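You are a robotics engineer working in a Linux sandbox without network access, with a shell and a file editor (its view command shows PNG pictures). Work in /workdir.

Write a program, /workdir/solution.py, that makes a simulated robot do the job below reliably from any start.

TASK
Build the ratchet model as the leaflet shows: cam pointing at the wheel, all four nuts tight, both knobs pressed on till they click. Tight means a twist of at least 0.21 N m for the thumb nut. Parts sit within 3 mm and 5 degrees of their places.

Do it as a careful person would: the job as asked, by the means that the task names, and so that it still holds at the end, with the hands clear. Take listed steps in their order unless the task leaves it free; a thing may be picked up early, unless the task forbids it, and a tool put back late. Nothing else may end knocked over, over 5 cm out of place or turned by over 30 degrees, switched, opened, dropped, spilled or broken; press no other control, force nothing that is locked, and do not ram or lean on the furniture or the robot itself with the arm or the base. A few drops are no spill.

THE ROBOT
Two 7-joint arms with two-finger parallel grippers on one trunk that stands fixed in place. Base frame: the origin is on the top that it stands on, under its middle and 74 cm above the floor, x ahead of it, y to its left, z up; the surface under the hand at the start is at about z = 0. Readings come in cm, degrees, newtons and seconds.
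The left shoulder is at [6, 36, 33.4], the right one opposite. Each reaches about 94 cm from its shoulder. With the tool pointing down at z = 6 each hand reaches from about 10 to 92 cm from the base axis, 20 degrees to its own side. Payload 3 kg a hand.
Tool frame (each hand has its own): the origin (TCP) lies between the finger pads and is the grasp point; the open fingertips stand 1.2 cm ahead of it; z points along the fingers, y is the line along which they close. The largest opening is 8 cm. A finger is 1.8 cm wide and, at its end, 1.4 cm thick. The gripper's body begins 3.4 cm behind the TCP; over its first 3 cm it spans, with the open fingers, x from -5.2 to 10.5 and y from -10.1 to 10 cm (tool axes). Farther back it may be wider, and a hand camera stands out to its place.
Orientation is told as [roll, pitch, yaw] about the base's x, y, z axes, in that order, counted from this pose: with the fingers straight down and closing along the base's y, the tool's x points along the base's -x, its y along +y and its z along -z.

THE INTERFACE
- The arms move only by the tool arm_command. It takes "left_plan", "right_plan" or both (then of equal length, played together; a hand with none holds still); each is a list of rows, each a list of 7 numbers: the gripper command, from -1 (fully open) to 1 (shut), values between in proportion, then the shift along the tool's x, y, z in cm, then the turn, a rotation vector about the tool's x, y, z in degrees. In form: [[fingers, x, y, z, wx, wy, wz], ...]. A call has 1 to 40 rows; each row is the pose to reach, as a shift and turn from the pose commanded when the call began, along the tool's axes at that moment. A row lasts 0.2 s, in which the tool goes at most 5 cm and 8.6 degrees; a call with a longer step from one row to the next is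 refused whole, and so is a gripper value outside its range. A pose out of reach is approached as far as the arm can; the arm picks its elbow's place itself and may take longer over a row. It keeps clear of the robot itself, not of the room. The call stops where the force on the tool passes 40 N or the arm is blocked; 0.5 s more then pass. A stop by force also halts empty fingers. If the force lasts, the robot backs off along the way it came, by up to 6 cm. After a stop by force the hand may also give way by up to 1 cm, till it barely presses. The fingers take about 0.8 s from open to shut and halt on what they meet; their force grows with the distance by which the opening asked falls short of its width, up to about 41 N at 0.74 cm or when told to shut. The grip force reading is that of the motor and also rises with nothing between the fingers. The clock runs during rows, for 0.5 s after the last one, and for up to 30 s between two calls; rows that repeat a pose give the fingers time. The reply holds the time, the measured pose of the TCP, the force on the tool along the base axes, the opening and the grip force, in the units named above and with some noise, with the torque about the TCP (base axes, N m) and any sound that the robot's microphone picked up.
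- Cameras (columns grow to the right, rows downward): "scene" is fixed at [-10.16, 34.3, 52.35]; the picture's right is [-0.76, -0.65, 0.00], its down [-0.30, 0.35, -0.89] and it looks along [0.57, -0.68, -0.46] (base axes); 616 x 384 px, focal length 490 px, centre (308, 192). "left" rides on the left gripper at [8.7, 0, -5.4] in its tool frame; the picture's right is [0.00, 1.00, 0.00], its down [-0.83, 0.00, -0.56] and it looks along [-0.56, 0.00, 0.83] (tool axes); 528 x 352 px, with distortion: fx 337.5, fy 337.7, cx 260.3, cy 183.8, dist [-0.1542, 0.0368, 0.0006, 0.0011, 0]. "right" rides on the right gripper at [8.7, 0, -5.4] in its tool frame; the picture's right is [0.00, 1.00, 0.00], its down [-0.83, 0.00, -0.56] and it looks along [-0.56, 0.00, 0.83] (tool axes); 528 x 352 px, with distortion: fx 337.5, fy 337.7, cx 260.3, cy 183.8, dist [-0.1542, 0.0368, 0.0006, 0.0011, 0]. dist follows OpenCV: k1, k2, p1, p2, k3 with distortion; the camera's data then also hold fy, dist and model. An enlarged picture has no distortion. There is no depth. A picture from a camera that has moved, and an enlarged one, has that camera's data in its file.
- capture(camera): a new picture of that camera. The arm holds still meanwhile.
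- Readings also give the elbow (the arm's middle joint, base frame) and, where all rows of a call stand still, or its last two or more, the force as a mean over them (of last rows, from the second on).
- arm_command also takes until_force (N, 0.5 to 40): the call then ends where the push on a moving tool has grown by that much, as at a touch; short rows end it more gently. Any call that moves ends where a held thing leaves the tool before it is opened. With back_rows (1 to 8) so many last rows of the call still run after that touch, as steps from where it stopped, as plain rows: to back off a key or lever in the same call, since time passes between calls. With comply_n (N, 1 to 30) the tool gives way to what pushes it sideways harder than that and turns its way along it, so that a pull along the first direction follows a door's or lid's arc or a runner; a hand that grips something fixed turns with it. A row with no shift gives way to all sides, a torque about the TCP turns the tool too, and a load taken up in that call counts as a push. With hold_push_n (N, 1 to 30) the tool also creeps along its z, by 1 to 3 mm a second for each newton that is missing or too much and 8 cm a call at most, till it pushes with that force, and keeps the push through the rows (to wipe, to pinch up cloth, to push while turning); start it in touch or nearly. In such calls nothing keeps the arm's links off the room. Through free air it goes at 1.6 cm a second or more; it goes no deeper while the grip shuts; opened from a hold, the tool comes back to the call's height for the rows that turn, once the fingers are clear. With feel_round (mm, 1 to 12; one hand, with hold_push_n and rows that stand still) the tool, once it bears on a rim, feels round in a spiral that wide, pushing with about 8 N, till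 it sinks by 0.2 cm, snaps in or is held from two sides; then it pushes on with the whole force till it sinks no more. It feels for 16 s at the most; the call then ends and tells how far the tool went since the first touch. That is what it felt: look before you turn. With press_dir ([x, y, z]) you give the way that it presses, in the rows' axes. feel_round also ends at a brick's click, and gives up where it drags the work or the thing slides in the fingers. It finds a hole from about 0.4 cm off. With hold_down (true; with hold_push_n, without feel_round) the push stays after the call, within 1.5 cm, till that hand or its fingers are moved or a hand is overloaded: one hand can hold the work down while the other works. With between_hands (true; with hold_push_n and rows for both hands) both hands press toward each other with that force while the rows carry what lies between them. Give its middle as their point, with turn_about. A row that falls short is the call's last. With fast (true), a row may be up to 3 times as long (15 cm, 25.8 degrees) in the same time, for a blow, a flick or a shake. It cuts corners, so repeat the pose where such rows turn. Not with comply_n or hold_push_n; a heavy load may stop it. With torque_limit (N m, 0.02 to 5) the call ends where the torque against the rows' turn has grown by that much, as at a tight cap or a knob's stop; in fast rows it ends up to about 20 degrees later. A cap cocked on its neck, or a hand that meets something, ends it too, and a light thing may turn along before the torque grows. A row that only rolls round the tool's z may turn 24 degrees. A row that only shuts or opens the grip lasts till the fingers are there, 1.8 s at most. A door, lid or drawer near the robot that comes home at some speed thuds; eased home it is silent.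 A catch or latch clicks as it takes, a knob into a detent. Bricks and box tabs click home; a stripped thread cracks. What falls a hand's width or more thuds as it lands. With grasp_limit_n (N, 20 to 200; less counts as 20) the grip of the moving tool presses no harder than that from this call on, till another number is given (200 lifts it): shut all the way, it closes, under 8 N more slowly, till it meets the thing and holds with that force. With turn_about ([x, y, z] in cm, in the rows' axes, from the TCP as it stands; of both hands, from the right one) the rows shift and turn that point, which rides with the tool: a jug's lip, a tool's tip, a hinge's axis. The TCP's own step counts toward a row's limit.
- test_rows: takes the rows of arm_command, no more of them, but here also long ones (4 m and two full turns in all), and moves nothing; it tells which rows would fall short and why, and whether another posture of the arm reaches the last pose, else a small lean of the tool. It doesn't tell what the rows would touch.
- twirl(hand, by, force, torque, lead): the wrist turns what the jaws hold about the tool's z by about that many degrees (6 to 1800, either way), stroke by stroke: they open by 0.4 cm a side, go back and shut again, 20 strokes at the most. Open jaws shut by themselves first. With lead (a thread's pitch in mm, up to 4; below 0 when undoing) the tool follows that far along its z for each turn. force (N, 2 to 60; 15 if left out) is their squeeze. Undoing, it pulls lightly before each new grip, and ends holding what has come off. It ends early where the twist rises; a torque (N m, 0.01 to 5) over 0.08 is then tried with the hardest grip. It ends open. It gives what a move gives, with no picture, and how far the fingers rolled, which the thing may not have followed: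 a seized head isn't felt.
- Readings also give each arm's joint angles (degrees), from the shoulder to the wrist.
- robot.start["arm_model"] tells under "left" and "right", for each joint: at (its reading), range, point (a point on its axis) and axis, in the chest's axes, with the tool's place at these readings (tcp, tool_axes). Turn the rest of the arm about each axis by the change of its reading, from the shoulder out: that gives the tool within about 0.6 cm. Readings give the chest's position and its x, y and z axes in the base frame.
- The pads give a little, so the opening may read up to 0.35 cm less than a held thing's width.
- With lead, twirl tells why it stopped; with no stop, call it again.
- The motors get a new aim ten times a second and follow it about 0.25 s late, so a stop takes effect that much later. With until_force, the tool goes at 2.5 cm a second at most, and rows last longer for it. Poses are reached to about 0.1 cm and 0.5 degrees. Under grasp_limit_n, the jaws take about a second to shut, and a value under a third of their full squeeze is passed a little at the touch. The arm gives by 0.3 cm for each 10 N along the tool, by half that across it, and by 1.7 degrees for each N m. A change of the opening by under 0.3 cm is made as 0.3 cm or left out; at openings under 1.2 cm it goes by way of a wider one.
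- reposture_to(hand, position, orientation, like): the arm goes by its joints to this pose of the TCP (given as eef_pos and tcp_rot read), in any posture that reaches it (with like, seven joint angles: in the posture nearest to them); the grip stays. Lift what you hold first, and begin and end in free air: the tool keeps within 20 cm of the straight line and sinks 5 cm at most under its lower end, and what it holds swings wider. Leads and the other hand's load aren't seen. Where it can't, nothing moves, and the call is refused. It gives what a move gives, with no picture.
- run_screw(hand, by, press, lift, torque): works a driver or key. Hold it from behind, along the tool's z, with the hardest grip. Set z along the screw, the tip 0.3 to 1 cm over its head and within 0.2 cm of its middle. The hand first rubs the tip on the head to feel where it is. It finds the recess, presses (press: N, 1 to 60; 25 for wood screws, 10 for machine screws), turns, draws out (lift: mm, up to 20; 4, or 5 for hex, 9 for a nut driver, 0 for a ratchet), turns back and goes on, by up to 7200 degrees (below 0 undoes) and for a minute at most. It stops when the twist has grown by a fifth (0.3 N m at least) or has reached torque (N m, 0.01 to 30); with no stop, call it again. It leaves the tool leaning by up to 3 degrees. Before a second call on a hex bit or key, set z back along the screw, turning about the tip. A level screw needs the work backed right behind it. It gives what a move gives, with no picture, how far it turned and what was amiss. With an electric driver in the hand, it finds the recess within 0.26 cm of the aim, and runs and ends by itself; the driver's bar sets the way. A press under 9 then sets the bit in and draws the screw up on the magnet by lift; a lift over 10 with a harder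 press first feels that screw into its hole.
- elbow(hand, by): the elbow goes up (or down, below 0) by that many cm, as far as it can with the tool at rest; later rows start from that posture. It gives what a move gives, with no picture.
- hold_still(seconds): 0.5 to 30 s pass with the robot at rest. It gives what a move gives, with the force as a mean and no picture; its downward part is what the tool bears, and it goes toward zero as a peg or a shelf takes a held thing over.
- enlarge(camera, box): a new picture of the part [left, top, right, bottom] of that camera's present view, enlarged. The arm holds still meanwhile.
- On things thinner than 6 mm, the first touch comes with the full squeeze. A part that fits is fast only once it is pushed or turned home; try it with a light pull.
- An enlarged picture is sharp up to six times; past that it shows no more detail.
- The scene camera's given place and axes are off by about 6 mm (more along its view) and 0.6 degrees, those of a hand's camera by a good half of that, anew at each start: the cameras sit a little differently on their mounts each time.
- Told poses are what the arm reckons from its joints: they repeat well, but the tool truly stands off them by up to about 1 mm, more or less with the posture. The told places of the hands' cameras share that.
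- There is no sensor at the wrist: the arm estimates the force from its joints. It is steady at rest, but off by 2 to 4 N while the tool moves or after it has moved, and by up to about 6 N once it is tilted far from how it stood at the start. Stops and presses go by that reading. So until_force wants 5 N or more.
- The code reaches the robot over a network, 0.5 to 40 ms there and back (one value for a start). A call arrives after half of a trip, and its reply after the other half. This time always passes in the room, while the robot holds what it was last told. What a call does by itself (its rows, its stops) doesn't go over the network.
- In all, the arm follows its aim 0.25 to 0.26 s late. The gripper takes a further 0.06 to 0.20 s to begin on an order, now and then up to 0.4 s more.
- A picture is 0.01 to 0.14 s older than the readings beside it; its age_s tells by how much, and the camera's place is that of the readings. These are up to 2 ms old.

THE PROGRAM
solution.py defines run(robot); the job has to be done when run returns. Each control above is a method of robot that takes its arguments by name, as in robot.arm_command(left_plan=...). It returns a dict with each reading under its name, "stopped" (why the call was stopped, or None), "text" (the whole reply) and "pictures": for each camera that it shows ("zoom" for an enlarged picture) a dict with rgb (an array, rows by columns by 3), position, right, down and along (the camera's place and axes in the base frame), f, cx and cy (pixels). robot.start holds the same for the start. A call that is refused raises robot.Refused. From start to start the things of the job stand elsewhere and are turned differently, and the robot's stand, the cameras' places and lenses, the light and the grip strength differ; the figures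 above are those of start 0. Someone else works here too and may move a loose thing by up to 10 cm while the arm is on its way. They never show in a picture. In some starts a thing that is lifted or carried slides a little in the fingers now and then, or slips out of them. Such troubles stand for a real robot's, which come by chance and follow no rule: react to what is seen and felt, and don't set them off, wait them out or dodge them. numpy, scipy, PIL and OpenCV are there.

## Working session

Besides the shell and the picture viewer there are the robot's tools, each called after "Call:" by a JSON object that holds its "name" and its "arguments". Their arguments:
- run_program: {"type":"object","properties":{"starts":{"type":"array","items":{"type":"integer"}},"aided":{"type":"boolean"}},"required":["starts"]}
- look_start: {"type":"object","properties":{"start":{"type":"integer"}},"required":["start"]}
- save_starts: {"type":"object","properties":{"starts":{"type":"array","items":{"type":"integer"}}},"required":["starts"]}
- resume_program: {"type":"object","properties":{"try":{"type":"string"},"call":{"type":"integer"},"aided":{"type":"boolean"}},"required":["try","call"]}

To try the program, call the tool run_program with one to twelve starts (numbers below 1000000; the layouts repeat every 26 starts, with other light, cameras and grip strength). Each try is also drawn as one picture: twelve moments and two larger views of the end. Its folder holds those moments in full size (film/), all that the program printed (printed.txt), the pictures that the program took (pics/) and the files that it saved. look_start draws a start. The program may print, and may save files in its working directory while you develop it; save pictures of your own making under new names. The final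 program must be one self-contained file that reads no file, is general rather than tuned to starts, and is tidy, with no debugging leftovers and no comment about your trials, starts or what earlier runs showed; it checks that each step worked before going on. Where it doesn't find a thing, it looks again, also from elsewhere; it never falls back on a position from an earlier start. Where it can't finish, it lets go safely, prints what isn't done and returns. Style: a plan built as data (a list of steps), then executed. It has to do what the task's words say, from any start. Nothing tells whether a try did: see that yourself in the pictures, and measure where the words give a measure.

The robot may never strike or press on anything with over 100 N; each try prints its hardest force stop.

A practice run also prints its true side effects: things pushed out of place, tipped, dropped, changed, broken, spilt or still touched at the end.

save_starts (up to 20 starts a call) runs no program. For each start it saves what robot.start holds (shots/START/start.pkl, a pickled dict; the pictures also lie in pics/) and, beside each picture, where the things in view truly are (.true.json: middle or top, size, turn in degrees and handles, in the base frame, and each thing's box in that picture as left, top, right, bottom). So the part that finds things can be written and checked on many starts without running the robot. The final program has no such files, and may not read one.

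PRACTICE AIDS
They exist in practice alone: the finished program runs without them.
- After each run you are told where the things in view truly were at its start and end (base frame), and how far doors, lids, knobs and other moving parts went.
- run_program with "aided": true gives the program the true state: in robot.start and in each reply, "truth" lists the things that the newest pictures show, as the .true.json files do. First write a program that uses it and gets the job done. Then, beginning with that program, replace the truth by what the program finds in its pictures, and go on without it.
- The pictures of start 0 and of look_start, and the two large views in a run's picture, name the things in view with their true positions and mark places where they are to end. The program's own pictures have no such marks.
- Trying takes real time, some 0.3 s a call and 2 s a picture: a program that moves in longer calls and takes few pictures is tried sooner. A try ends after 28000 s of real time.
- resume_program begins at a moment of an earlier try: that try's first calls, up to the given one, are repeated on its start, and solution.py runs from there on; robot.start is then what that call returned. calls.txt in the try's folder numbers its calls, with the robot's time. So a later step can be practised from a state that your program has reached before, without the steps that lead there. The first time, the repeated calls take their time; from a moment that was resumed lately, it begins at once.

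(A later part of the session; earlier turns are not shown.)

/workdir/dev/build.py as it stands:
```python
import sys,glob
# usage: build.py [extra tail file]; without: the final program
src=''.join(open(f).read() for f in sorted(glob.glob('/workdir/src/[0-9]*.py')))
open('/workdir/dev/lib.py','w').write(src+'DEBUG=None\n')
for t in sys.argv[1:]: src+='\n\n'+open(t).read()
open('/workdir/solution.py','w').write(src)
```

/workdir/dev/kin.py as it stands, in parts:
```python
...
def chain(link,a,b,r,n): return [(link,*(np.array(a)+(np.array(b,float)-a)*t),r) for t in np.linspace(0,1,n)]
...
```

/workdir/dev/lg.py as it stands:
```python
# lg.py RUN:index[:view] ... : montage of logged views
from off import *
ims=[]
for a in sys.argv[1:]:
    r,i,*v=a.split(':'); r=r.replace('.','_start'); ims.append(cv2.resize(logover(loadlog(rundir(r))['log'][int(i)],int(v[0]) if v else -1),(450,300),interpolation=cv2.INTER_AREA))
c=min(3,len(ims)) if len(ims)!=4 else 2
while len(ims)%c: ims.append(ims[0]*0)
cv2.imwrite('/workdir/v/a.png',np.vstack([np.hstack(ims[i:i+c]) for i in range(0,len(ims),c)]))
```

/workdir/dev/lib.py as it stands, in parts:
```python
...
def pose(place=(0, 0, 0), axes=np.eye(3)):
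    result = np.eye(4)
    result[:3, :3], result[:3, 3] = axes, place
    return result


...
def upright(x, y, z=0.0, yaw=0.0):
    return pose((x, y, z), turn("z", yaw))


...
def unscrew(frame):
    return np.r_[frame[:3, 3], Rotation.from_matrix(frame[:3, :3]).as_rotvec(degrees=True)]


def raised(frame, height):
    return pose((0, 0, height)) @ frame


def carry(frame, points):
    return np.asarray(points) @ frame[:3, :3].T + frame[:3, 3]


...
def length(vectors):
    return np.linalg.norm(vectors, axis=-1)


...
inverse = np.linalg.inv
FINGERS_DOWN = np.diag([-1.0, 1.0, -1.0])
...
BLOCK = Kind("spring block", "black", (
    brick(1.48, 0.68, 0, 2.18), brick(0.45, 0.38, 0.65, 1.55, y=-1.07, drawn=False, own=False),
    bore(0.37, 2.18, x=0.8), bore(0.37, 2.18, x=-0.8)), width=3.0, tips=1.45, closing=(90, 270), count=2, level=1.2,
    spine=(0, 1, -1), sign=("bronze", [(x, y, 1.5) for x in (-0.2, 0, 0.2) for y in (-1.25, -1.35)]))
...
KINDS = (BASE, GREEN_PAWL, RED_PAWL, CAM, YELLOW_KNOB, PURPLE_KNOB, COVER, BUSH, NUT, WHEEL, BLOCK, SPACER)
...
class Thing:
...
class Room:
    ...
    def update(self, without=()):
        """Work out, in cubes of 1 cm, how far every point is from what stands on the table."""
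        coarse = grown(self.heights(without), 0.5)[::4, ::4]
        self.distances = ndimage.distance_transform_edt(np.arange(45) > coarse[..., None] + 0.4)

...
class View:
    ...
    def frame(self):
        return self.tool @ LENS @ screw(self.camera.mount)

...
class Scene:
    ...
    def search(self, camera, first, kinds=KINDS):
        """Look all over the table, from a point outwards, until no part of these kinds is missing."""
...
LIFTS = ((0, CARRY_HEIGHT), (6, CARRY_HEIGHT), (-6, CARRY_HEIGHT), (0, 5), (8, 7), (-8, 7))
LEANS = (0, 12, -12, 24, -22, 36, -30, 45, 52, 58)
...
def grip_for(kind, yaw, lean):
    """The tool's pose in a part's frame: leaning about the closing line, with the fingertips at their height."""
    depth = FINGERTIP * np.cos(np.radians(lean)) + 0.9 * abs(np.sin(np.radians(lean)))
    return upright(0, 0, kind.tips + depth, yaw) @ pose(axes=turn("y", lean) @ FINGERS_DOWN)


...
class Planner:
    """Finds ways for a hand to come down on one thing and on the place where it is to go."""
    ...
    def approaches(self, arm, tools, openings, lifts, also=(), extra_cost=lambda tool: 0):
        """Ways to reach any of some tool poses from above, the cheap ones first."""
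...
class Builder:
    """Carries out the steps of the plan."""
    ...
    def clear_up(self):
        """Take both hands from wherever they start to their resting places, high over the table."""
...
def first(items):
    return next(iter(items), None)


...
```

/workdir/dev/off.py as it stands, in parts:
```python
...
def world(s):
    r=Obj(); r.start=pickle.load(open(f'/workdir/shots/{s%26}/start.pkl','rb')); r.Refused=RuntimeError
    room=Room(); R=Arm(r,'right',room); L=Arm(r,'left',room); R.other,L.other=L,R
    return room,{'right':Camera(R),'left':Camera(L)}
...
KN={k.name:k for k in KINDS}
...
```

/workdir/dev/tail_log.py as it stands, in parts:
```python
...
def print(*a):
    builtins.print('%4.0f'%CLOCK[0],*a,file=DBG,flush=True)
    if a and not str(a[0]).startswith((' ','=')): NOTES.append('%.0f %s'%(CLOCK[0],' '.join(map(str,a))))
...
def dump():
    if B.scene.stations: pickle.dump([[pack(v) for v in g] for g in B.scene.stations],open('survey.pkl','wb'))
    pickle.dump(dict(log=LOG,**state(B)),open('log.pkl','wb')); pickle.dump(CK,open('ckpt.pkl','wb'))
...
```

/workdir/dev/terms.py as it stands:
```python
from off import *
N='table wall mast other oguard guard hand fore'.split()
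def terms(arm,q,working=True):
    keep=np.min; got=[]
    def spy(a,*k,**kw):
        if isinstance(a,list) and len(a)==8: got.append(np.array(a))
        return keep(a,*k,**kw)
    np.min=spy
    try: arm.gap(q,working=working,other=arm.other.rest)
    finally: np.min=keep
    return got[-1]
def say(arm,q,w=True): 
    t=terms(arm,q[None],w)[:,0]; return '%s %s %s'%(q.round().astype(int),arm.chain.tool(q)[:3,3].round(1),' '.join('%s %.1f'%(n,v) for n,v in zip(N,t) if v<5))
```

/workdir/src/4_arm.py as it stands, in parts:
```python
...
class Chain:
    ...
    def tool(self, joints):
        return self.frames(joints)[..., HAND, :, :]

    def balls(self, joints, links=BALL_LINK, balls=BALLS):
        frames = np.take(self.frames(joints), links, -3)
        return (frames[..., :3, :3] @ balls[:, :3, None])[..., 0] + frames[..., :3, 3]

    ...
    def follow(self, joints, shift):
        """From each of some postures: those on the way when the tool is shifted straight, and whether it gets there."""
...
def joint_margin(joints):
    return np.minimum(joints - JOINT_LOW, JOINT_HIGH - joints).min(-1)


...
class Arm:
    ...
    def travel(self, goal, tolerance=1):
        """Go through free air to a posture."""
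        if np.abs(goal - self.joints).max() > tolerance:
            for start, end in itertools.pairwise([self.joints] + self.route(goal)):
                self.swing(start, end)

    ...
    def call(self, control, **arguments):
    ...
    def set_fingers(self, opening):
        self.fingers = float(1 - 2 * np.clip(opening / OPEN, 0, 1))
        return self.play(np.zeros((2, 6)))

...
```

```bash
cd /workdir/dev; cat > tail_p.py <<'E'
def load_state(robot,run,step):
    global B
    s=int(os.getcwd().split('start')[-1]); c=[c for c in pickle.load(open(sorted(glob.glob('/workdir/runs/%s*_start%d/ckpt.pkl'%(run,s)))[-1],'rb')) if c['step']==step][0]
    B=Builder(robot); B.clear_up(); KN={k.name:k for k in KINDS}
    B.room.things=[Thing(KN[n],f,su,seat) for n,f,su,seat in c['things']]; B.room.walls=c['walls']; B.room.fixtures=c['fixtures']; B.room.level=c['level']
    for a,cam in zip(B.arms,c['cams']): a.camera.mount,a.camera.tint,a.camera.calibrated=cam; a.chain.foot,a.tool=raised(a.chain.foot,-c['level']),raised(a.tool,-c['level'])
    B.room.update(); return s
def run(robot):
    s=load_state(robot,'056',1); arm=B.arms[0]; rng=np.random.default_rng(s); OUT=[]; t0=time.time()
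    t=min((t for t in B.room.things),key=lambda t:length(carry(t.frame,t.kind.middle)[:2]-(6,-36)))
    def rep(q):
        T=arm.chain.tool(q); ang=Rotation.from_matrix(T[:3,:3]@FINGERS_DOWN).as_euler('xyz',degrees=True)
        try: r=arm.call('reposture_to',hand='right',position=(T[:3,3]+(0,0,B.room.level)).tolist(),orientation=ang.tolist(),like=((q-arm.chain.zeros)*arm.chain.signs).tolist()); return 'ok' if not r['stopped'] else r['stopped']
        except Refusal as e: return 'refused'
    pl=Planner(B.room,t); kind=t.kind
    while time.time()-t0<420:
        lean=rng.choice(LEANS); g=raised(grip_for(kind,0,lean),.7-kind.tips if kind is BLOCK else 0)
        tools=[t.frame@upright(rng.choice(kind.spine),0,0,rng.uniform(0,360))@pose((0,rng.uniform(-2.4,2.4),0))@g for i in range(24)]
        a=first(pl.approaches(arm,tools,(4.5,6.2,8),[LIFTS[rng.integers(6)]],[t]))
        if not a: continue
        o=dict(a=a.__dict__,lean=lean); OUT.append(o); B.room.update()
        try: arm.travel(a.hover); arm.set_fingers(a.opening)
        except Trouble as e: o['travel']=str(e); o['at']=arm.joints; continue
        o['q0']=arm.joints; way=unscrew(inverse(arm.tool)@a.tool)
        o['test']=robot.test_rows(right_plan=[[arm.fingers,*(way*i/20)] for i in range(1,21)])['text']
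        r=arm.call('arm_command',right_plan=[[arm.fingers,*(way*min(i,10)/10)] for i in range(1,12)],until_force=15); o['text']=r['text'].split('clock')[0]; o['q1']=arm.joints; o['err']=unscrew(inverse(a.tool)@arm.tool)
        way=unscrew(inverse(arm.tool)@pose(a.lift)@a.tool)
        r=arm.call('arm_command',right_plan=[[arm.fingers,*(way*min(i,6)/6)] for i in range(1,8)]); o['back']=r['text'].split('clock')[0]; o['q2']=arm.joints
        if length(o['err'][:3])>.3 and rep(a.hover)=='ok':
            path=arm.chain.follow(a.joints[None],a.lift)[0][:-1,0]; o['res']=[]
            for q in path[::2][::-1]:
                w=rep(q); o['res'].append((q,w,arm.joints))
                if w!='ok': break
            for q,w,_ in o['res'][::-1][1:]: rep(q)
    pickle.dump(OUT,open('guard.pkl','wb')); builtins.print(len(OUT),kind.name)
E
cat tail_log.py tail_p.py > /tmp/t.py; python3 build.py /tmp/t.py; export OMP_NUM_THREADS=1; python3 lg.py 056.5:42 056.5:44 056.2:42 ; grep -E "hold bush|grasp bush" ../runs/056_start5/dbg.txt
```

```text
 153    41 grasp bush [  9.05   1.02   0.03 -18.27] d [  0.22   0.28   0.03 -16.98] 0.80/0.92 T [8.7, 0.5, 0.5] 148.0 t0
 162    42 hold bush [ 27.21 -13.17  10.57  29.53] d [ 0.07  0.34  0.08 -0.03] 0.75/0.77 T [27.1, -13.7, 11.1] 178.0 t0
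 165    44 hold bush [ 27.1  -12.87   5.04  29.84] d [0.07 0.44 0.07 0.01] 0.74/0.87 T [26.9, -13.9, 5.4] 179.0 t0
```

Call:
{"name": "run_program", "arguments": {"starts": [0,11,16,10,3]}}

```text
start 0: the program ran to its end; ended at 1080 s after 769 calls; force stops 2, the hardest at 48 N; side effects: none; picture: runs/057_start0/film.png
truly, at the start (base frame, cm): ratchet model base middle [33.4, -42.2, 3.7], turned -89.0 degrees; wide bronze bush middle [19.8, -37.3, 0.5], turned -49.0 degrees; toothed ratchet wheel middle [27.8, -16.1, 2.5], turned 102.0 degrees; green model pawl middle [27.2, -77.3, 1.1], turned 55.0 degrees; red model pawl middle [33.8, -71.2, 1.1], turned -111.0 degrees; yellow selector cam middle [12.8, -13.1, 2.9], turned -138.0 degrees; black spring block middle [55.3, -72.3, 1.1], turned 177.0 degrees; black spring block middle [47.4, -42.3, 1.1], turned 41.0 degrees; cover spacer middle [22.4, -54.4, 1.9], turned 57.0 degrees; cover spacer middle [63.8, -71.9, 1.9], turned -97.0 degrees; cover spacer middle [11.2, -66.9, 1.9], turned 141.0 degrees; cover spacer middle [22.0, -73.1, 1.9], turned 87.0 degrees; clear model cover middle [42.5, -17.0, 1.2], turned -90.0 degrees; thumb nut middle [29.7, -57.6, 0.8], turned 49.0 degrees; thumb nut middle [42.6, -64.1, 0.8], turned -23.0 degrees; thumb nut middle [33.8, -63.1, 0.8], turned -111.0 degrees
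truly, at the end (base frame, cm): ratchet model base middle [33.7, -42.0, 3.7], turned -91.0 degrees; wide bronze bush middle [19.8, -37.3, 0.5], turned -49.0 degrees; toothed ratchet wheel middle [27.8, -16.1, 2.5], turned 102.0 degrees; green model pawl middle [27.2, -77.3, 1.1], turned 55.0 degrees; red model pawl middle [33.8, -71.2, 1.1], turned -111.0 degrees; yellow selector cam middle [12.8, -13.1, 2.9], turned -138.0 degrees; black spring block middle [47.4, -42.3, 1.1], turned 41.0 degrees; cover spacer middle [22.4, -54.4, 1.9], turned 57.0 degrees; clear model cover middle [42.5, -17.0, 1.2], turned -90.0 degrees; thumb nut middle [29.7, -57.6, 0.8], turned 49.0 degrees; big purple knob middle [47.3, -33.8, 1.6], turned -83.0 degrees; small yellow knob middle [47.5, -49.5, 1.1], turned -71.0 degrees; model leaflet middle [61.7, -42.8, 13.3], turned -88.0 degrees; display sign middle [35.0, 3.0, 6.0], turned 0.0 degrees
78 bush

start 11: the program ran to its end; ended at 676 s after 463 calls; force stops 0; side effects: none; picture: runs/057_start11/film.png
truly, at the start (base frame, cm): ratchet model base middle [32.5, -17.0, 3.7], turned -90.0 degrees; wide bronze bush middle [18.1, -31.5, 0.5], turned -69.0 degrees; toothed ratchet wheel middle [16.4, -8.5, 2.5], turned -53.0 degrees; green model pawl middle [18.9, -48.9, 1.1], turned 111.0 degrees; red model pawl middle [35.7, -45.9, 1.1], turned 12.0 degrees; yellow selector cam middle [14.5, 15.2, 2.9], turned -45.0 degrees; black spring block middle [34.3, -53.0, 1.1], turned -86.0 degrees; black spring block middle [18.5, -26.1, 1.1], turned -112.0 degrees; cover spacer middle [14.2, -19.8, 1.9], turned 128.0 degrees; cover spacer middle [23.3, -37.4, 1.9], turned 91.0 degrees; cover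 spacer middle [43.6, -21.6, 1.9], turned -67.0 degrees; cover spacer middle [25.9, -44.4, 1.9], turned -167.0 degrees; clear model cover middle [36.4, 8.8, 1.2], turned -92.0 degrees; thumb nut middle [30.0, -34.7, 0.8], turned -118.0 degrees; thumb nut middle [47.4, -40.4, 0.8], turned -60.0 degrees; thumb nut middle [37.4, -37.0, 0.8], turned -110.0 degrees
truly, at the end (base frame, cm): ratchet model base middle [32.5, -17.0, 3.7], turned -90.0 degrees; wide bronze bush middle [18.1, -31.5, 0.5], turned -69.0 degrees; toothed ratchet wheel middle [16.4, -8.5, 2.5], turned -53.0 degrees; yellow selector cam middle [14.5, 15.2, 2.9], turned -45.0 degrees; black spring block middle [18.5, -26.1, 1.1], turned -112.0 degrees; cover spacer middle [14.2, -19.8, 1.9], turned 128.0 degrees; cover spacer middle [23.3, -37.4, 1.9], turned 91.0 degrees; cover spacer middle [43.6, -21.6, 1.9], turned -67.0 degrees; cover spacer middle [25.9, -44.4, 1.9], turned -167.0 degrees; thumb nut middle [30.0, -34.7, 0.8], turned -118.0 degrees; thumb nut middle [50.1, -55.7, 0.8], turned -59.0 degrees; big purple knob middle [45.5, -8.7, 1.6], turned -160.0 degrees; model leaflet middle [62.4, -17.0, 13.3], turned -90.0 degrees
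31 bush

start 16: the program ran to its end; ended at 1386 s after 1019 calls; force stops 1, the hardest at 40 N; side effects: none; picture: runs/057_start16/film.png
truly, at the start (base frame, cm): ratchet model base middle [32.7, -6.3, 3.7], turned -91.0 degrees; wide bronze bush middle [11.3, -10.9, 0.5], turned -131.0 degrees; toothed ratchet wheel middle [14.0, 10.9, 2.5], turned -30.0 degrees; green model pawl middle [28.2, -25.4, 1.1], turned 68.0 degrees; red model pawl middle [42.6, -24.3, 1.1], turned -114.0 degrees; yellow selector cam middle [29.3, 15.7, 2.9], turned 117.0 degrees; black spring block middle [50.7, -43.4, 1.1], turned 8.0 degrees; black spring block middle [15.4, -26.9, 1.1], turned -112.0 degrees; cover spacer middle [22.3, -20.6, 1.9], turned 63.0 degrees; cover spacer middle [42.9, -48.6, 1.9], turned -63.0 degrees; cover spacer middle [59.2, -44.1, 1.9], turned -133.0 degrees; cover spacer middle [47.1, -35.3, 1.9], turned 18.0 degrees; clear model cover middle [45.8, 20.9, 1.2], turned 2.0 degrees; thumb nut middle [35.5, -23.8, 0.8], turned 33.0 degrees; thumb nut middle [36.1, -30.9, 0.8], turned 125.0 degrees; thumb nut middle [38.3, -36.9, 0.8], turned -73.0 degrees
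truly, at the end (base frame, cm): ratchet model base middle [32.7, -6.3, 3.7], turned -91.0 degrees; wide bronze bush middle [11.3, -10.9, 0.5], turned -131.0 degrees; toothed ratchet wheel middle [14.0, 10.9, 2.5], turned -30.0 degrees; red model pawl middle [42.6, -24.3, 1.1], turned -114.0 degrees; yellow selector cam middle [29.3, 15.7, 2.9], turned 117.0 degrees; black spring block middle [50.7, -43.4, 1.1], turned 8.0 degrees; black spring block middle [15.4, -26.9, 1.1], turned -112.0 degrees; cover spacer middle [42.9, -48.6, 1.9], turned -63.0 degrees; cover spacer middle [59.2, -44.1, 1.9], turned -133.0 degrees; cover spacer middle [47.1, -35.3, 1.9], turned 18.0 degrees; clear model cover middle [45.8, 20.9, 1.2], turned 2.0 degrees; thumb nut middle [38.3, -36.9, 0.8], turned -73.0 degrees; thumb nut middle [26.3, -41.6, 0.8], turned 37.0 degrees; big purple knob middle [45.0, -7.2, 1.6], turned -26.0 degrees; small yellow knob middle [44.8, -15.6, 1.1], turned -95.0 degrees
106 spring block

start 10: the program ran to its end; ended at 9 s after 4 calls; force stops 0; side effects: none; picture: runs/057_start10/film.png
truly, at the start (base frame, cm): ratchet model base middle [22.4, -16.1, 3.7], turned 77.0 degrees; wide bronze bush middle [24.4, 0.3, 0.5], turned 171.0 degrees; toothed ratchet wheel middle [20.5, 8.9, 2.5], turned 114.0 degrees; green model pawl middle [27.4, -42.8, 1.1], turned 7.0 degrees; red model pawl middle [22.9, -37.1, 1.1], turned -164.0 degrees; black spring block middle [15.3, -44.3, 1.1], turned -3.0 degrees; black spring block middle [49.7, -40.6, 1.1], turned -147.0 degrees; cover spacer middle [47.5, -4.8, 1.9], turned 37.0 degrees; cover spacer middle [31.6, 2.0, 1.9], turned -172.0 degrees; cover spacer middle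 [39.4, -15.7, 1.9], turned -42.0 degrees; cover spacer middle [41.4, -39.2, 1.9], turned -135.0 degrees; clear model cover middle [42.5, 13.0, 1.2], turned -90.0 degrees; thumb nut middle [32.5, -31.6, 0.8], turned -81.0 degrees; thumb nut middle [45.8, -31.2, 0.8], turned -87.0 degrees; thumb nut middle [35.9, -40.9, 0.8], turned -83.0 degrees; thumb nut middle [27.9, -48.1, 0.8], turned 51.0 degrees
truly, at the end (base frame, cm): ratchet model base middle [22.4, -16.1, 3.7], turned 77.0 degrees; wide bronze bush middle [24.4, 0.3, 0.5], turned 171.0 degrees; toothed ratchet wheel middle [20.5, 8.9, 2.5], turned 114.0 degrees; green model pawl middle [27.4, -42.8, 1.1], turned 7.0 degrees; red model pawl middle [22.9, -37.1, 1.1], turned -164.0 degrees; black spring block middle [15.3, -44.3, 1.1], turned -3.0 degrees; black spring block middle [49.7, -40.6, 1.1], turned -147.0 degrees; cover spacer middle [47.5, -4.8, 1.9], turned 37.0 degrees; cover spacer middle [31.6, 2.0, 1.9], turned -172.0 degrees; cover spacer middle [39.4, -15.7, 1.9], turned -42.0 degrees; cover spacer middle [41.4, -39.2, 1.9], turned -135.0 degrees; clear model cover middle [42.5, 13.0, 1.2], turned -90.0 degrees; thumb nut middle [32.5, -31.6, 0.8], turned -81.0 degrees; thumb nut middle [45.8, -31.2, 0.8], turned -87.0 degrees; thumb nut middle [35.9, -40.9, 0.8], turned -83.0 degrees; thumb nut middle [27.9, -48.1, 0.8], turned 51.0 degrees
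0 spring block

start 3: the program ran to its end; ended at 465 s after 174 calls; force stops 0; side effects: none; picture: runs/057_start3/film.png
truly, at the start (base frame, cm): ratchet model base middle [20.2, -15.2, 3.7], turned 79.0 degrees; wide bronze bush middle [16.4, 7.9, 0.5], turned -19.0 degrees; toothed ratchet wheel middle [24.5, 4.6, 2.5], turned -82.0 degrees; green model pawl middle [18.3, -44.6, 1.1], turned 122.0 degrees; red model pawl middle [32.4, -59.4, 1.1], turned 23.0 degrees; yellow selector cam middle [26.8, 14.3, 2.9], turned -147.0 degrees; black spring block middle [50.5, -47.8, 1.1], turned 176.0 degrees; cover spacer middle [24.5, -33.4, 1.9], turned 79.0 degrees; cover spacer middle [37.4, -24.4, 1.9], turned 142.0 degrees; cover spacer middle [35.7, -35.2, 1.9], turned -161.0 degrees; cover spacer middle [43.1, -25.5, 1.9], turned 43.0 degrees; clear model cover middle [40.0, -1.6, 1.2], turned -93.0 degrees; thumb nut middle [43.5, -30.5, 0.8], turned -13.0 degrees; thumb nut middle [43.7, -39.3, 0.8], turned -18.0 degrees; thumb nut middle [26.8, -52.1, 0.8], turned -127.0 degrees; thumb nut middle [39.8, -53.1, 0.8], turned -118.0 degrees
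truly, at the end (base frame, cm): ratchet model base middle [20.2, -15.2, 3.7], turned 79.0 degrees; wide bronze bush middle [16.4, 7.9, 0.5], turned -19.0 degrees; toothed ratchet wheel middle [24.5, 4.6, 2.5], turned -82.0 degrees; green model pawl middle [18.3, -44.6, 1.1], turned 122.0 degrees; red model pawl middle [32.4, -59.4, 1.1], turned 23.0 degrees; yellow selector cam middle [26.8, 14.3, 2.9], turned -147.0 degrees; black spring block middle [12.0, -47.0, 1.1], turned 112.0 degrees; cover spacer middle [24.5, -33.4, 1.9], turned 79.0 degrees; clear model cover middle [40.0, -1.6, 1.2], turned -93.0 degrees; thumb nut middle [26.8, -52.1, 0.8], turned -127.0 degrees; thumb nut middle [39.8, -53.1, 0.8], turned -118.0 degrees; small yellow knob middle [48.5, -20.2, 1.1], turned -153.0 degrees
28 spring block
```

View /workdir/v/a.png

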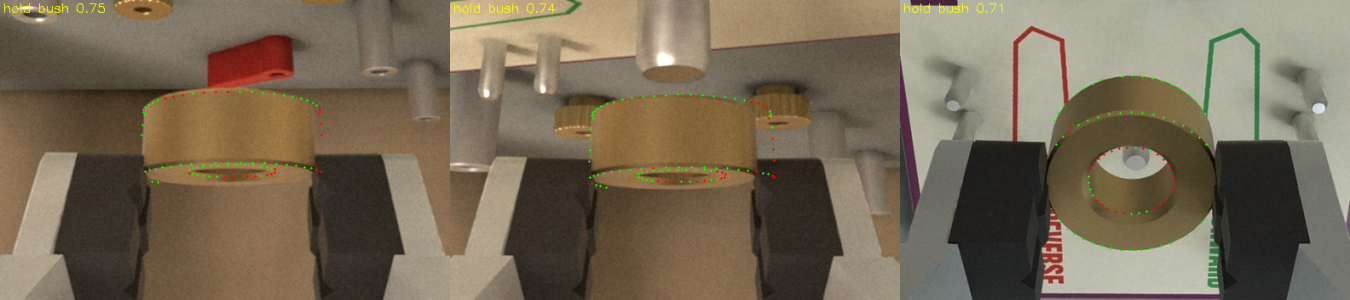

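```bash
cd /workdir/dev; export OMP_NUM_THREADS=1 OPENBLAS_NUM_THREADS=1; cat > guard3.py <<'E'
from terms import *
import collections
room,cams=world(0); arm=cams['right'].arm; room.fixtures*=0; room.update(); room.walls=[(np.array([0,1.]),-200)]
def gd(q):
    C=arm.chain.balls(q,GUARD_LINK,GUARDS); o=GUARD_LINK>2; H=length(C[o][:,None]-C[~o])-GUARDS[o,3,None]-GUARDS[~o,3]; k,l=np.unravel_index(H.argmin(),H.shape)
    return H.min(),'%d/%d'%(GUARD_LINK[o][k],GUARD_LINK[~o][l]),GUARDS[o][k,:3].round(0)
if __name__=='__main__':
  for s in (0,11,16,3):
    O=pickle.load(open('/workdir/runs/057_start%d/guard.pkl'%s,'rb')); print('==',s,len(O),collections.Counter(o['travel'][:40] for o in O if 'travel' in o))
    print('  refused hover',[(round(gd(o['a']['hover'])[0],1),gd(o['a']['hover'])[1]) for o in O if 'travel' in o][:14])
    O=[o for o in O if 'err' in o]; ok=[o for o in O if length(o['err'][:3])<.3]; print('  ok',len(ok),'of',len(O),'gaps',np.percentile([gd(o['q1'])[0] for o in ok],[0,25,50,100]).round(1) if ok else '')
    for o in [o for o in O if length(o['err'][:3])>=.3][:9]:
        m=re.search(r'\(row \d+: ([^;]*);',o['test']); g=gd(o['q1']); r=o.get('res')
        print('   lean',o['lean'],'short %.1f'%length(o['err'][:3]),(m[1][-22:] if m else 'test ok'),'plan %.1f'%gd(o['a']['joints'])[0],'at %.1f'%g[0],g[1],g[2],'z %.1f'%arm.chain.tool(o['q1'])[2,3],'jm %.0f'%joint_margin(o['q1']),'dq %.0f'%np.abs(o['q1']-o['a']['joints']).max(),'| rep',(len(r),r[-1][1][:12],round(gd(r[-1][0])[0],1)) if r else '')
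E
python3 guard3.py | sed 's/np.float64//g'
```

```text
== 0 78 Counter({'reposture_to was refused: it found no wa': 28, 'the right arm was stopped on its way': 1})
  refused hover [((0.8), '8/0'), ((0.7), '8/0'), ((0.6), '5/2'), ((0.5), '8/0'), ((0.3), '5/2'), ((0.4), '5/2'), ((0.5), '8/0'), ((0.4), '5/2'), ((0.5), '5/2'), ((0.7), '8/0'), ((0.7), '8/0'), ((1.5), '8/0'), ((0.8), '8/0'), ((0.5), '8/0')]
  ok 16 of 49 gaps [1.  1.1 1.2 2.6]
   lean -12 short 10.4  meet the robot's body plan 1.2 at 8.1 8/0 [-1. -2.  1.] z 8.6 jm 3 dq 23 | rep (2, 'stopped (rig', (6.3))
   lean 24 short 2.8  meet the robot's body plan 1.3 at 0.9 8/0 [ 0.  7. -6.] z 4.7 jm 3 dq 12 | rep (3, 'refused', (1.1))
   lean 36 short 1.2  meet the robot's body plan 1.4 at 2.8 8/0 [11. -1. -8.] z 2.9 jm 1 dq 98 | rep (2, 'refused', (2.5))
   lean -12 short 0.4  meet the robot's body plan 1.1 at 1.3 8/0 [-1. -2.  1.] z 2.1 jm 12 dq 7 | rep (6, 'refused', (1.1))
   lean -12 short 0.4  meet the robot's body plan 1.4 at 1.6 8/0 [-1.  1.  1.] z 2.1 jm 12 dq 10 | rep (6, 'refused', (1.4))
   lean 36 short 3.8  meet the robot's body plan 1.1 at 0.8 8/1 [11. -1. -8.] z 5.7 jm 4 dq 11 | rep (2, 'refused', (1.0))
   lean -12 short 0.4  meet the robot's body plan 1.2 at 1.4 8/0 [-1. -2.  1.] z 2.0 jm 13 dq 4 | rep (6, 'refused', (1.2))
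   lean -12 short 0.3  meet the robot's body plan 1.2 at 1.4 8/0 [-1. -2.  1.] z 2.0 jm 13 dq 5 | rep (6, 'refused', (1.2))
   lean 36 short 3.8  meet the robot's body plan 1.3 at 2.8 8/0 [-1.  4.  1.] z 5.7 jm 4 dq 11 | rep (2, 'refused', (2.6))
== 11 31 Counter()
  refused hover []
  ok 1 of 31 gaps [0.7 0.7 0.7 0.7]
   lean 45 short 2.4  meet the robot's body plan 0.8 at 1.9 8/0 [-1.  4.  1.] z 4.2 jm 4 dq 6 | rep (6, 'refused', (1.5))
   lean 45 short 1.8  meet the robot's body plan 0.6 at 1.8 8/0 [-1.  4.  1.] z 3.4 jm 4 dq 4 | rep (6, 'refused', (0.6))
   lean 36 short 3.8  meet the robot's body plan 0.8 at 2.2 8/0 [-1.  4.  1.] z 5.5 jm 3 dq 13 | rep (5, 'refused', (2.2))
   lean 36 short 3.6  meet the robot's body plan 0.7 at 0.8 8/0 [-1.  4.  1.] z 5.8 jm 2 dq 9 | rep (2, 'refused', (0.8))
   lean 36 short 3.5  meet the robot's body plan 0.7 at 3.0 8/0 [-1.  4.  1.] z 4.5 jm 4 dq 12 | rep (5, 'refused', (2.1))
   lean 36 short 3.2  meet the robot's body plan 0.7 at 3.2 8/0 [-1.  4.  1.] z 4.3 jm 5 dq 8 | rep (5, 'refused', (2.2))
   lean 36 short 3.9  meet the robot's body plan 0.8 at 2.2 8/0 [-1.  4.  1.] z 5.6 jm 2 dq 14 | rep (5, 'refused', (2.2))
   lean 36 short 2.4  meet the robot's body plan 0.7 at 1.6 8/0 [-1.  4.  1.] z 4.3 jm 2 dq 11 | rep (6, 'refused', (1.4))
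   lean 36 short 4.0  meet the robot's body plan 0.7 at 2.5 8/0 [-1.  4.  1.] z 5.7 jm 2 dq 15 | rep (5, 'refused', (2.4))
== 16 106 Counter({'reposture_to was refused: it found no wa': 7})
  refused hover [((1.1), '8/0'), ((0.7), '8/0'), ((1.0), '8/0'), ((0.8), '8/0'), ((1.0), '8/0'), ((0.8), '8/0'), ((0.7), '8/0')]
  ok 59 of 99 gaps [0.4 1.3 1.8 3.2]
   lean 36 short 1.6  meet the robot's body plan 0.9 at 2.2 8/0 [11. -1. -8.] z 3.4 jm 6 dq 5 | rep (6, 'refused', (0.9))
   lean 36 short 3.3  meet the robot's body plan 0.9 at 2.4 8/0 [11. -1. -8.] z 5.7 jm 4 dq 10 | rep (5, 'refused', (1.7))
   lean 36 short 3.3  meet the robot's body plan 1.7 at 2.0 8/0 [-1.  4.  1.] z 5.7 jm 4 dq 8 | rep (5, 'refused', (2.3))
   lean 45 short 2.8  meet the robot's body plan 2.1 at 1.9 8/0 [-1.  1.  1.] z 5.1 jm 3 dq 8 | rep (3, 'refused', (2.0))
   lean 45 short 1.6  meet the robot's body plan 2.0 at 3.1 8/0 [-1. -2.  1.] z 3.8 jm 5 dq 4 | rep (7, 'refused', (2.0))
   lean 36 short 1.2  meet the robot's body plan 1.2 at 1.8 8/0 [-2. -5.  1.] z 3.2 jm 4 dq 5 | rep (6, 'refused', (1.2))
   lean 45 short 1.0  meet the robot's body plan 2.0 at 2.8 8/0 [-1.  1.  1.] z 3.0 jm 5 dq 2 | rep (6, 'refused', (2.0))
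   lean 24 short 4.6  meet the robot's body plan 1.0 at 1.8 8/0 [ 0.  7. -6.] z 6.9 jm 3 dq 10 | rep (2, 'refused', (1.8))
   lean 45 short 2.5  meet the robot's body plan 2.3 at 2.4 8/0 [-1. -2.  1.] z 4.9 jm 4 dq 7 | rep (5, 'refused', (2.5))
== 3 28 Counter()
  refused hover []
  ok 25 of 28 gaps [0.5 0.7 0.9 1.5]
   lean 36 short 3.2  meet the robot's body plan 1.5 at 0.9 8/1 [11. -1. -8.] z 5.7 jm 3 dq 8 | rep (3, 'refused', (1.3))
   lean 36 short 3.3  meet the robot's body plan 1.6 at 1.5 8/0 [-1.  4.  1.] z 5.7 jm 2 dq 9 | rep (3, 'refused', (1.5))
   lean 36 short 3.3  meet the robot's body plan 1.2 at 1.1 8/0 [-1.  4.  1.] z 5.7 jm 2 dq 9 | rep (3, 'refused', (1.1))
```

```bash
cd /workdir; ls; ls src dev; wc -l src/*; cat src/1_basics* src/2_parts* src/3_room*
```

```text
dev
pics
runs
shots
solution.py
src
start0
v
dev:
build.py
cal007.npy
ck.py
e1.py
ed.py
fit0.py
guard.py
guard2.py
guard3.py
haul.py
kin.py
lg.py
lib.py
lo.py
maps.py
mont.py
off.py
old_job.py
orc.py
probe_lib.py
ref.py
shape.py
study.py
t.py
t2.py
t3.py
t_cal.py
t_fk.py
t_kin.py
tail_a.py
tail_log.py
tail_p.py
tail_survey.py
terms.py
why.py

src:
1_basics.py
2_parts.py
3_room.py
4_arm.py
5_views.py
6_fitting.py
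7_scene.py
8_planner.py
9_job.py
    99 src/1_basics.py
   142 src/2_parts.py
    75 src/3_room.py
   351 src/4_arm.py
   132 src/5_views.py
   233 src/6_fitting.py
   236 src/7_scene.py
   250 src/8_planner.py
   572 src/9_job.py
  2090 total
"""Build the ratchet model as its leaflet shows.

The hand cameras survey the table and measure every part against its drawing; the arms move on paths
checked against what was seen.  The job itself is the list PLAN near the end of the file.
Lengths are in cm, angles in degrees, forces in N; a pose is a 4 x 4 matrix in the base frame, with
heights counted from the table's top.
"""
import itertools
from contextlib import suppress
from dataclasses import dataclass
from functools import cache, cached_property

import cv2
import numpy as np
from scipy import ndimage
from scipy.spatial.transform import Rotation


class Trouble(Exception):
    """Something did not go as planned; the step may be tried again."""


class Refusal(Trouble):
    """The arm cannot make a move."""


class Astray(Trouble):
    """A thing is not where it was thought to be."""

    def __init__(self, thing, words="is not where it was"):
        super().__init__(f"the {thing.kind.name} {words}")
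        self.thing = thing


class Slipped(Astray):
    def __init__(self, thing):
        super().__init__(thing, "slipped out of the fingers")


# ---------------------------------------------------------------- poses

def pose(place=(0, 0, 0), axes=np.eye(3)):
    result = np.eye(4)
    result[:3, :3], result[:3, 3] = axes, place
    return result


def turn(axis, degrees):
    return Rotation.from_euler(axis, degrees, degrees=True).as_matrix()


def upright(x, y, z=0.0, yaw=0.0):
    return pose((x, y, z), turn("z", yaw))


def screw(vector):
    """The pose made of a shift and a rotation vector."""
    return pose(vector[:3], Rotation.from_rotvec(vector[3:], degrees=True).as_matrix())


def unscrew(frame):
    return np.r_[frame[:3, 3], Rotation.from_matrix(frame[:3, :3]).as_rotvec(degrees=True)]


def raised(frame, height):
    return pose((0, 0, height)) @ frame


def carry(frame, points):
    return np.asarray(points) @ frame[:3, :3].T + frame[:3, 3]


def yaw_of(frame):
    return np.degrees(np.arctan2(frame[1, 0], frame[0, 0]))


def levelled(frame):
    return upright(*frame[:3, 3], yaw_of(frame))


def tilt_of(frame):
    return np.degrees(np.arccos(np.clip(frame[2, 2], -1, 1)))


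def wrapped(degrees):
    return (degrees + 180) % 360 - 180


def length(vectors):
    return np.linalg.norm(vectors, axis=-1)


def apart(a, b):
    """How far two poses lie from each other on the table."""
    return length(a[:2, 3] - b[:2, 3])


inverse = np.linalg.inv
FINGERS_DOWN = np.diag([-1.0, 1.0, -1.0])


# ---------------------------------------------------------------- the drawings of the parts

@dataclass(frozen=True, eq=False)
class Prism:
    """An upright convex prism.  With low == high it is a flat figure, such as the rim of a bore."""
    outline: np.ndarray
    low: float
    high: float
    radius: float = 0.0    # of a cylinder
    chamfer: float = 0.0   # round a cylinder's top
    shade: tuple = (0, 0, 0)    # how its red, green and blue differ from what is round it, if that is known
    drawn: bool = True     # whether its edges are looked for in pictures
    own: bool = True       # whether it has the part's own colour
    clear: bool = False

    def corners(self, levels=None):
        return np.array([(*xy, z) for z in levels or (self.low, self.high) for xy in self.outline])

    @cached_property
    def faces(self):
        """The outward normals of the faces and their distances from the origin."""
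        sides = np.roll(self.outline, -1, axis=0) - self.outline
        normals = np.c_[sides[:, 1], -sides[:, 0], 0 * sides[:, 0]] / length(sides)[:, None]
        limits = (normals[:, :2] * self.outline).sum(1)
        return np.vstack([normals, (0, 0, 1), (0, 0, -1)]), np.r_[limits, self.high, -self.low]


def disc(radius, low, high, x=0.0, y=0.0, **looks):
    angles = np.linspace(0, 2 * np.pi, 20, endpoint=False)
    return Prism(np.c_[x + radius * np.cos(angles), y + radius * np.sin(angles)], low, high, radius, **looks)


def brick(half_x, half_y, low, high, x=0.0, y=0.0, **looks):
    return Prism(np.array([(1, 1), (-1, 1), (-1, -1), (1, -1)]) * (half_x, half_y) + (x, y), low, high, **looks)


def plate(corners, low, high, **looks):
    return Prism(cv2.convexHull(np.float32(corners))[:, 0].astype(float), low, high, **looks)


DARKER, YELLOWER, GOLDEN = (-0.58, -0.58, -0.58), (0, 2.2, -2.0), (1.2, 0.6, -1.8)


def bore(radius, height, x=0.0, y=0.0):
    return disc(radius, height, height, x, y, shade=DARKER, own=False)


@dataclass(frozen=True, eq=False)
class Kind:
    """A kind of part, drawn upright with the origin under its main axis."""
    name: str
    colour: str
    prisms: tuple
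    width: float = 0.0      # between the fingers
    tips: float = 0.0       # height of the fingertips over the part's underside
    closing: tuple = ()     # yaws of the tool over the part, best first; none for a round part
    count: int = 1
    spine: tuple = (0,)     # places along its x axis at which it can be pinched
    level: float = 0.0      # height at which the part shows best from above
    sign: tuple = ()        # a colour and the points that have it: tells the part from itself turned round

    @cached_property
    def height(self):
        return max(prism.high for prism in self.prisms)

    @cached_property
    def middle(self):
        corners = np.vstack([prism.outline for prism in self.prisms if prism.own])
        return np.r_[(corners.min(0) + corners.max(0)) / 2, self.level]

    @cached_property
    def reach(self):
        """How far from its axis it has its own colour."""
        return max(length(prism.outline).max() for prism in self.prisms if prism.own)

    @cached_property
    def extent(self):
        return max(length(prism.outline).max() for prism in self.prisms)


FACE = 1.6
MAIN_POST, CAM_PIN = (-3.8, 0.0), (3.0, 0.0)
PAWL_PINS = [(4.8, 3.0), (4.8, -3.0)]
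BLOCK_PINS = [(x, y) for y in (5.2, -5.2) for x in (1.0, 2.6)]
STUDS = [(9.0, 6.0), (9.0, -6.0), (-9.0, -6.0), (-9.0, 6.0)]


def pawl(name, colour, side):
    lever = [(-0.6, 0.8), (-0.6, -0.8), (-5.0, 0.57), (-5.0, -0.57), (-5.38, 0.15 * side)]
    return Kind(name, colour, (disc(0.98, 0, 2.18), plate(lever, 0, 2.18), bore(0.44, 2.13)),
                width=2.0, tips=0.7, closing=(0, 180), level=1.2, spine=(0, -2.2, -4.2))


def post(radius, height, place):
    return disc(radius, FACE, FACE + height, *place, drawn=False, own=False)


BASE = Kind("base", "cream", (
    brick(10.5, 7.5, 0, FACE, drawn=False, own=False), brick(10.1, 7.1, FACE, FACE, shade=YELLOWER),
    post(0.6, 2.8, MAIN_POST), post(0.4, 1.5, CAM_PIN), *(post(0.4, 1.9, pin) for pin in PAWL_PINS),
    *(post(0.3, 1.5, pin) for pin in BLOCK_PINS), *(post(0.4, 5.7, stud) for stud in STUDS)),
    closing=(0,), level=FACE, sign=("green", [(x, y, FACE) for x in np.arange(6.2, 9.6, 0.1) for y in (2.7, 3, 3.3)]))
BUSH = Kind("bush", "bronze", (disc(1.3, 0.05, 0.95), bore(0.63, 0.88)), width=2.6, tips=0.3, level=0.7)
WHEEL = Kind("wheel", "steel", (
    disc(4.08, 0, 1.2), disc(1.3, 1.2, 2.5), disc(0.8, 2.5, 5.0, chamfer=0.15), disc(3.47, 1.2, 1.2, own=False)),
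    width=1.6, tips=3.0, level=1.2)
GREEN_PAWL, RED_PAWL = pawl("green pawl", "green", 1), pawl("red pawl", "red", -1)
CAM = Kind("cam", "yellow", (
    disc(1.29, 0, 2.14), plate([(-0.4, 1.24), (-0.4, -1.24), (-2.33, 0.27), (-2.33, -0.27)], 0, 2.14),
    disc(0.6, 2.14, 5.78, chamfer=0.14, own=False)), width=1.2, tips=3.2, closing=tuple(range(0, 360, 15)), level=1.2)
BLOCK = Kind("spring block", "black", (
    brick(1.48, 0.68, 0, 2.18), brick(0.45, 0.38, 0.65, 1.55, y=-1.07, drawn=False, own=False),
    bore(0.37, 2.18, x=0.8), bore(0.37, 2.18, x=-0.8)), width=3.0, tips=1.45, closing=(90, 270), count=2, level=1.2,
    spine=(0, 1, -1), sign=("bronze", [(x, y, 1.5) for x in (-0.2, 0, 0.2) for y in (-1.25, -1.35)]))
SPACER = Kind("spacer", "steel", (disc(0.88, 0, 3.76, chamfer=0.02), bore(0.44, 3.69)), width=1.8, tips=2.0, count=4, level=3.8)
COVER = Kind("cover", "purple", (
    brick(10.3, 7.3, 0, 0.3, drawn=False, own=False, clear=True), brick(0.5, 2.5, 0.3, 2.3),
    *(disc(radius, 0.3, 0.3, *place, own=False) for radius, place in
      [(1.06, MAIN_POST), (0.86, CAM_PIN)] + [(0.62, stud) for stud in STUDS])),
    width=1.0, tips=0.7, closing=(90, 270), level=1.3)
NUT = Kind("thumb nut", "bronze", (disc(1.39, 0.54, 1.46), disc(0.8, 0, 0.54, drawn=False), bore(0.44, 1.45)),
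           width=2.8, tips=0.35, count=4, level=1.0)
YELLOW_KNOB = Kind("yellow knob", "yellow", (disc(1.29, 0, 2.16, chamfer=0.1, shade=GOLDEN),), width=2.6, tips=0.6, level=1.1)
PURPLE_KNOB = Kind("purple knob", "purple", (disc(1.96, 0, 3.16, chamfer=0.06),), width=4.0, tips=1.2, level=1.6)
KINDS = (BASE, GREEN_PAWL, RED_PAWL, CAM, YELLOW_KNOB, PURPLE_KNOB, COVER, BUSH, NUT, WHEEL, BLOCK, SPACER)


@dataclass(eq=False)
class Thing:
    kind: Kind
    frame: np.ndarray
    support: float = 0.0       # how well it matched when it was found
    seat: np.ndarray = None    # once built in: its pose on the base

    def clearance(self, points):
        """How near to it the nearest of some points comes, counted up to 1 cm."""
        local = carry(inverse(self.frame), points)
        local = local[(length(local[:, :2]) < self.kind.extent + 1) & (local[:, 2] < self.kind.height + 1)]
        faces = (prism.faces for prism in self.kind.prisms if prism.high > prism.low and len(local))
        return min([1.0] + [(local @ normals.T - limits).max(1).min() for normals, limits in faces])


# ---------------------------------------------------------------- what the arms must keep clear of

CORNER, CELL, CELLS = np.array([-10.0, -100.0]), 0.25, (360, 600)    # the map of the table
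TALLEST = 28.0      # nothing on the table is taken to be higher
WALL_GAP = 1.5      # from the table's edge to the wall
RAIL_HEIGHT, RAIL_DEPTH = 21.0, 1.2    # from about this height on, a rail may stand out from the wall


def balls_along(start, end, radius, count):
    return [(*point, radius) for point in np.linspace(start, end, count)]


MAST = np.array([(0, 0, 1.2, 5.2)] + [(x, y, 9.8, 1.3) for x in (6, 4, 2, 0, -3, -6) for y in (-1.6, 1.6)]
                + balls_along((-0.4, -0.3, 5), (-16, 0, 79), 3.3, 26))


def cell_of(points):
    return (np.asarray(points)[..., :2] - CORNER) / CELL


def at_cells(grid, points):
    cells = np.clip(np.rint(cell_of(points)).astype(int), 0, np.array(CELLS) - 1)
    return grid[cells[..., 0], cells[..., 1]]


def grown(grid, by):
    size = 2 * int(round(by / CELL)) + 1
    return cv2.dilate(grid, cv2.getStructuringElement(cv2.MORPH_ELLIPSE, (size, size)))


def fill(image, pixels, value):
    """Paint the convex hull of some pixels."""
    return cv2.fillConvexPoly(image, cv2.convexHull(np.int32(np.clip(pixels, -9999, 9999) * 16)), value, shift=4)


def outline_mask(thing, prism):
    """The cells of the map over which one prism of a thing stands, and the height of its top."""
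    corners = carry(thing.frame, prism.corners())
    return fill(np.zeros(CELLS, np.uint8), cell_of(corners)[:, ::-1], 1), corners[:, 2].max()


class Room:
    """Walls, the fixed things on the table and the parts, as far as they have been seen."""

    def __init__(self):
        self.level = 0.0   # of the table's top in the robot's readings
        self.walls = []    # the table's edges along them: (unit normal towards the robot, offset)
        self.fixtures = np.full(CELLS, TALLEST, np.float32)
        self.things = []
        self.update()

    def heights(self, without=()):
        grid = self.fixtures.copy()
        for thing in self.things:
            for prism in thing.kind.prisms if thing not in without else ():
                if prism.high > prism.low:
                    mask, top = outline_mask(thing, prism)
                    grid = np.maximum(grid, mask * np.float32(top))
        return grid

    def update(self, without=()):
        """Work out, in cubes of 1 cm, how far every point is from what stands on the table."""
        coarse = grown(self.heights(without), 0.5)[::4, ::4]
        self.distances = ndimage.distance_transform_edt(np.arange(45) > coarse[..., None] + 0.4)

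    def to_table(self, points):
        index = np.concatenate([points[..., :2] - CORNER, points[..., 2:]], -1)
        inside = ndimage.map_coordinates(self.distances, np.moveaxis(index, -1, 0), order=1, mode="nearest")
        return inside + np.maximum(points[..., 2] - 44, 0) + np.minimum(points[..., 2], 0)

    def to_walls(self, points):
        edges = np.min([points[..., :2] @ normal - offset for normal, offset in self.walls], axis=0)
        return edges + WALL_GAP - RAIL_DEPTH * (points[..., 2] > RAIL_HEIGHT)
```

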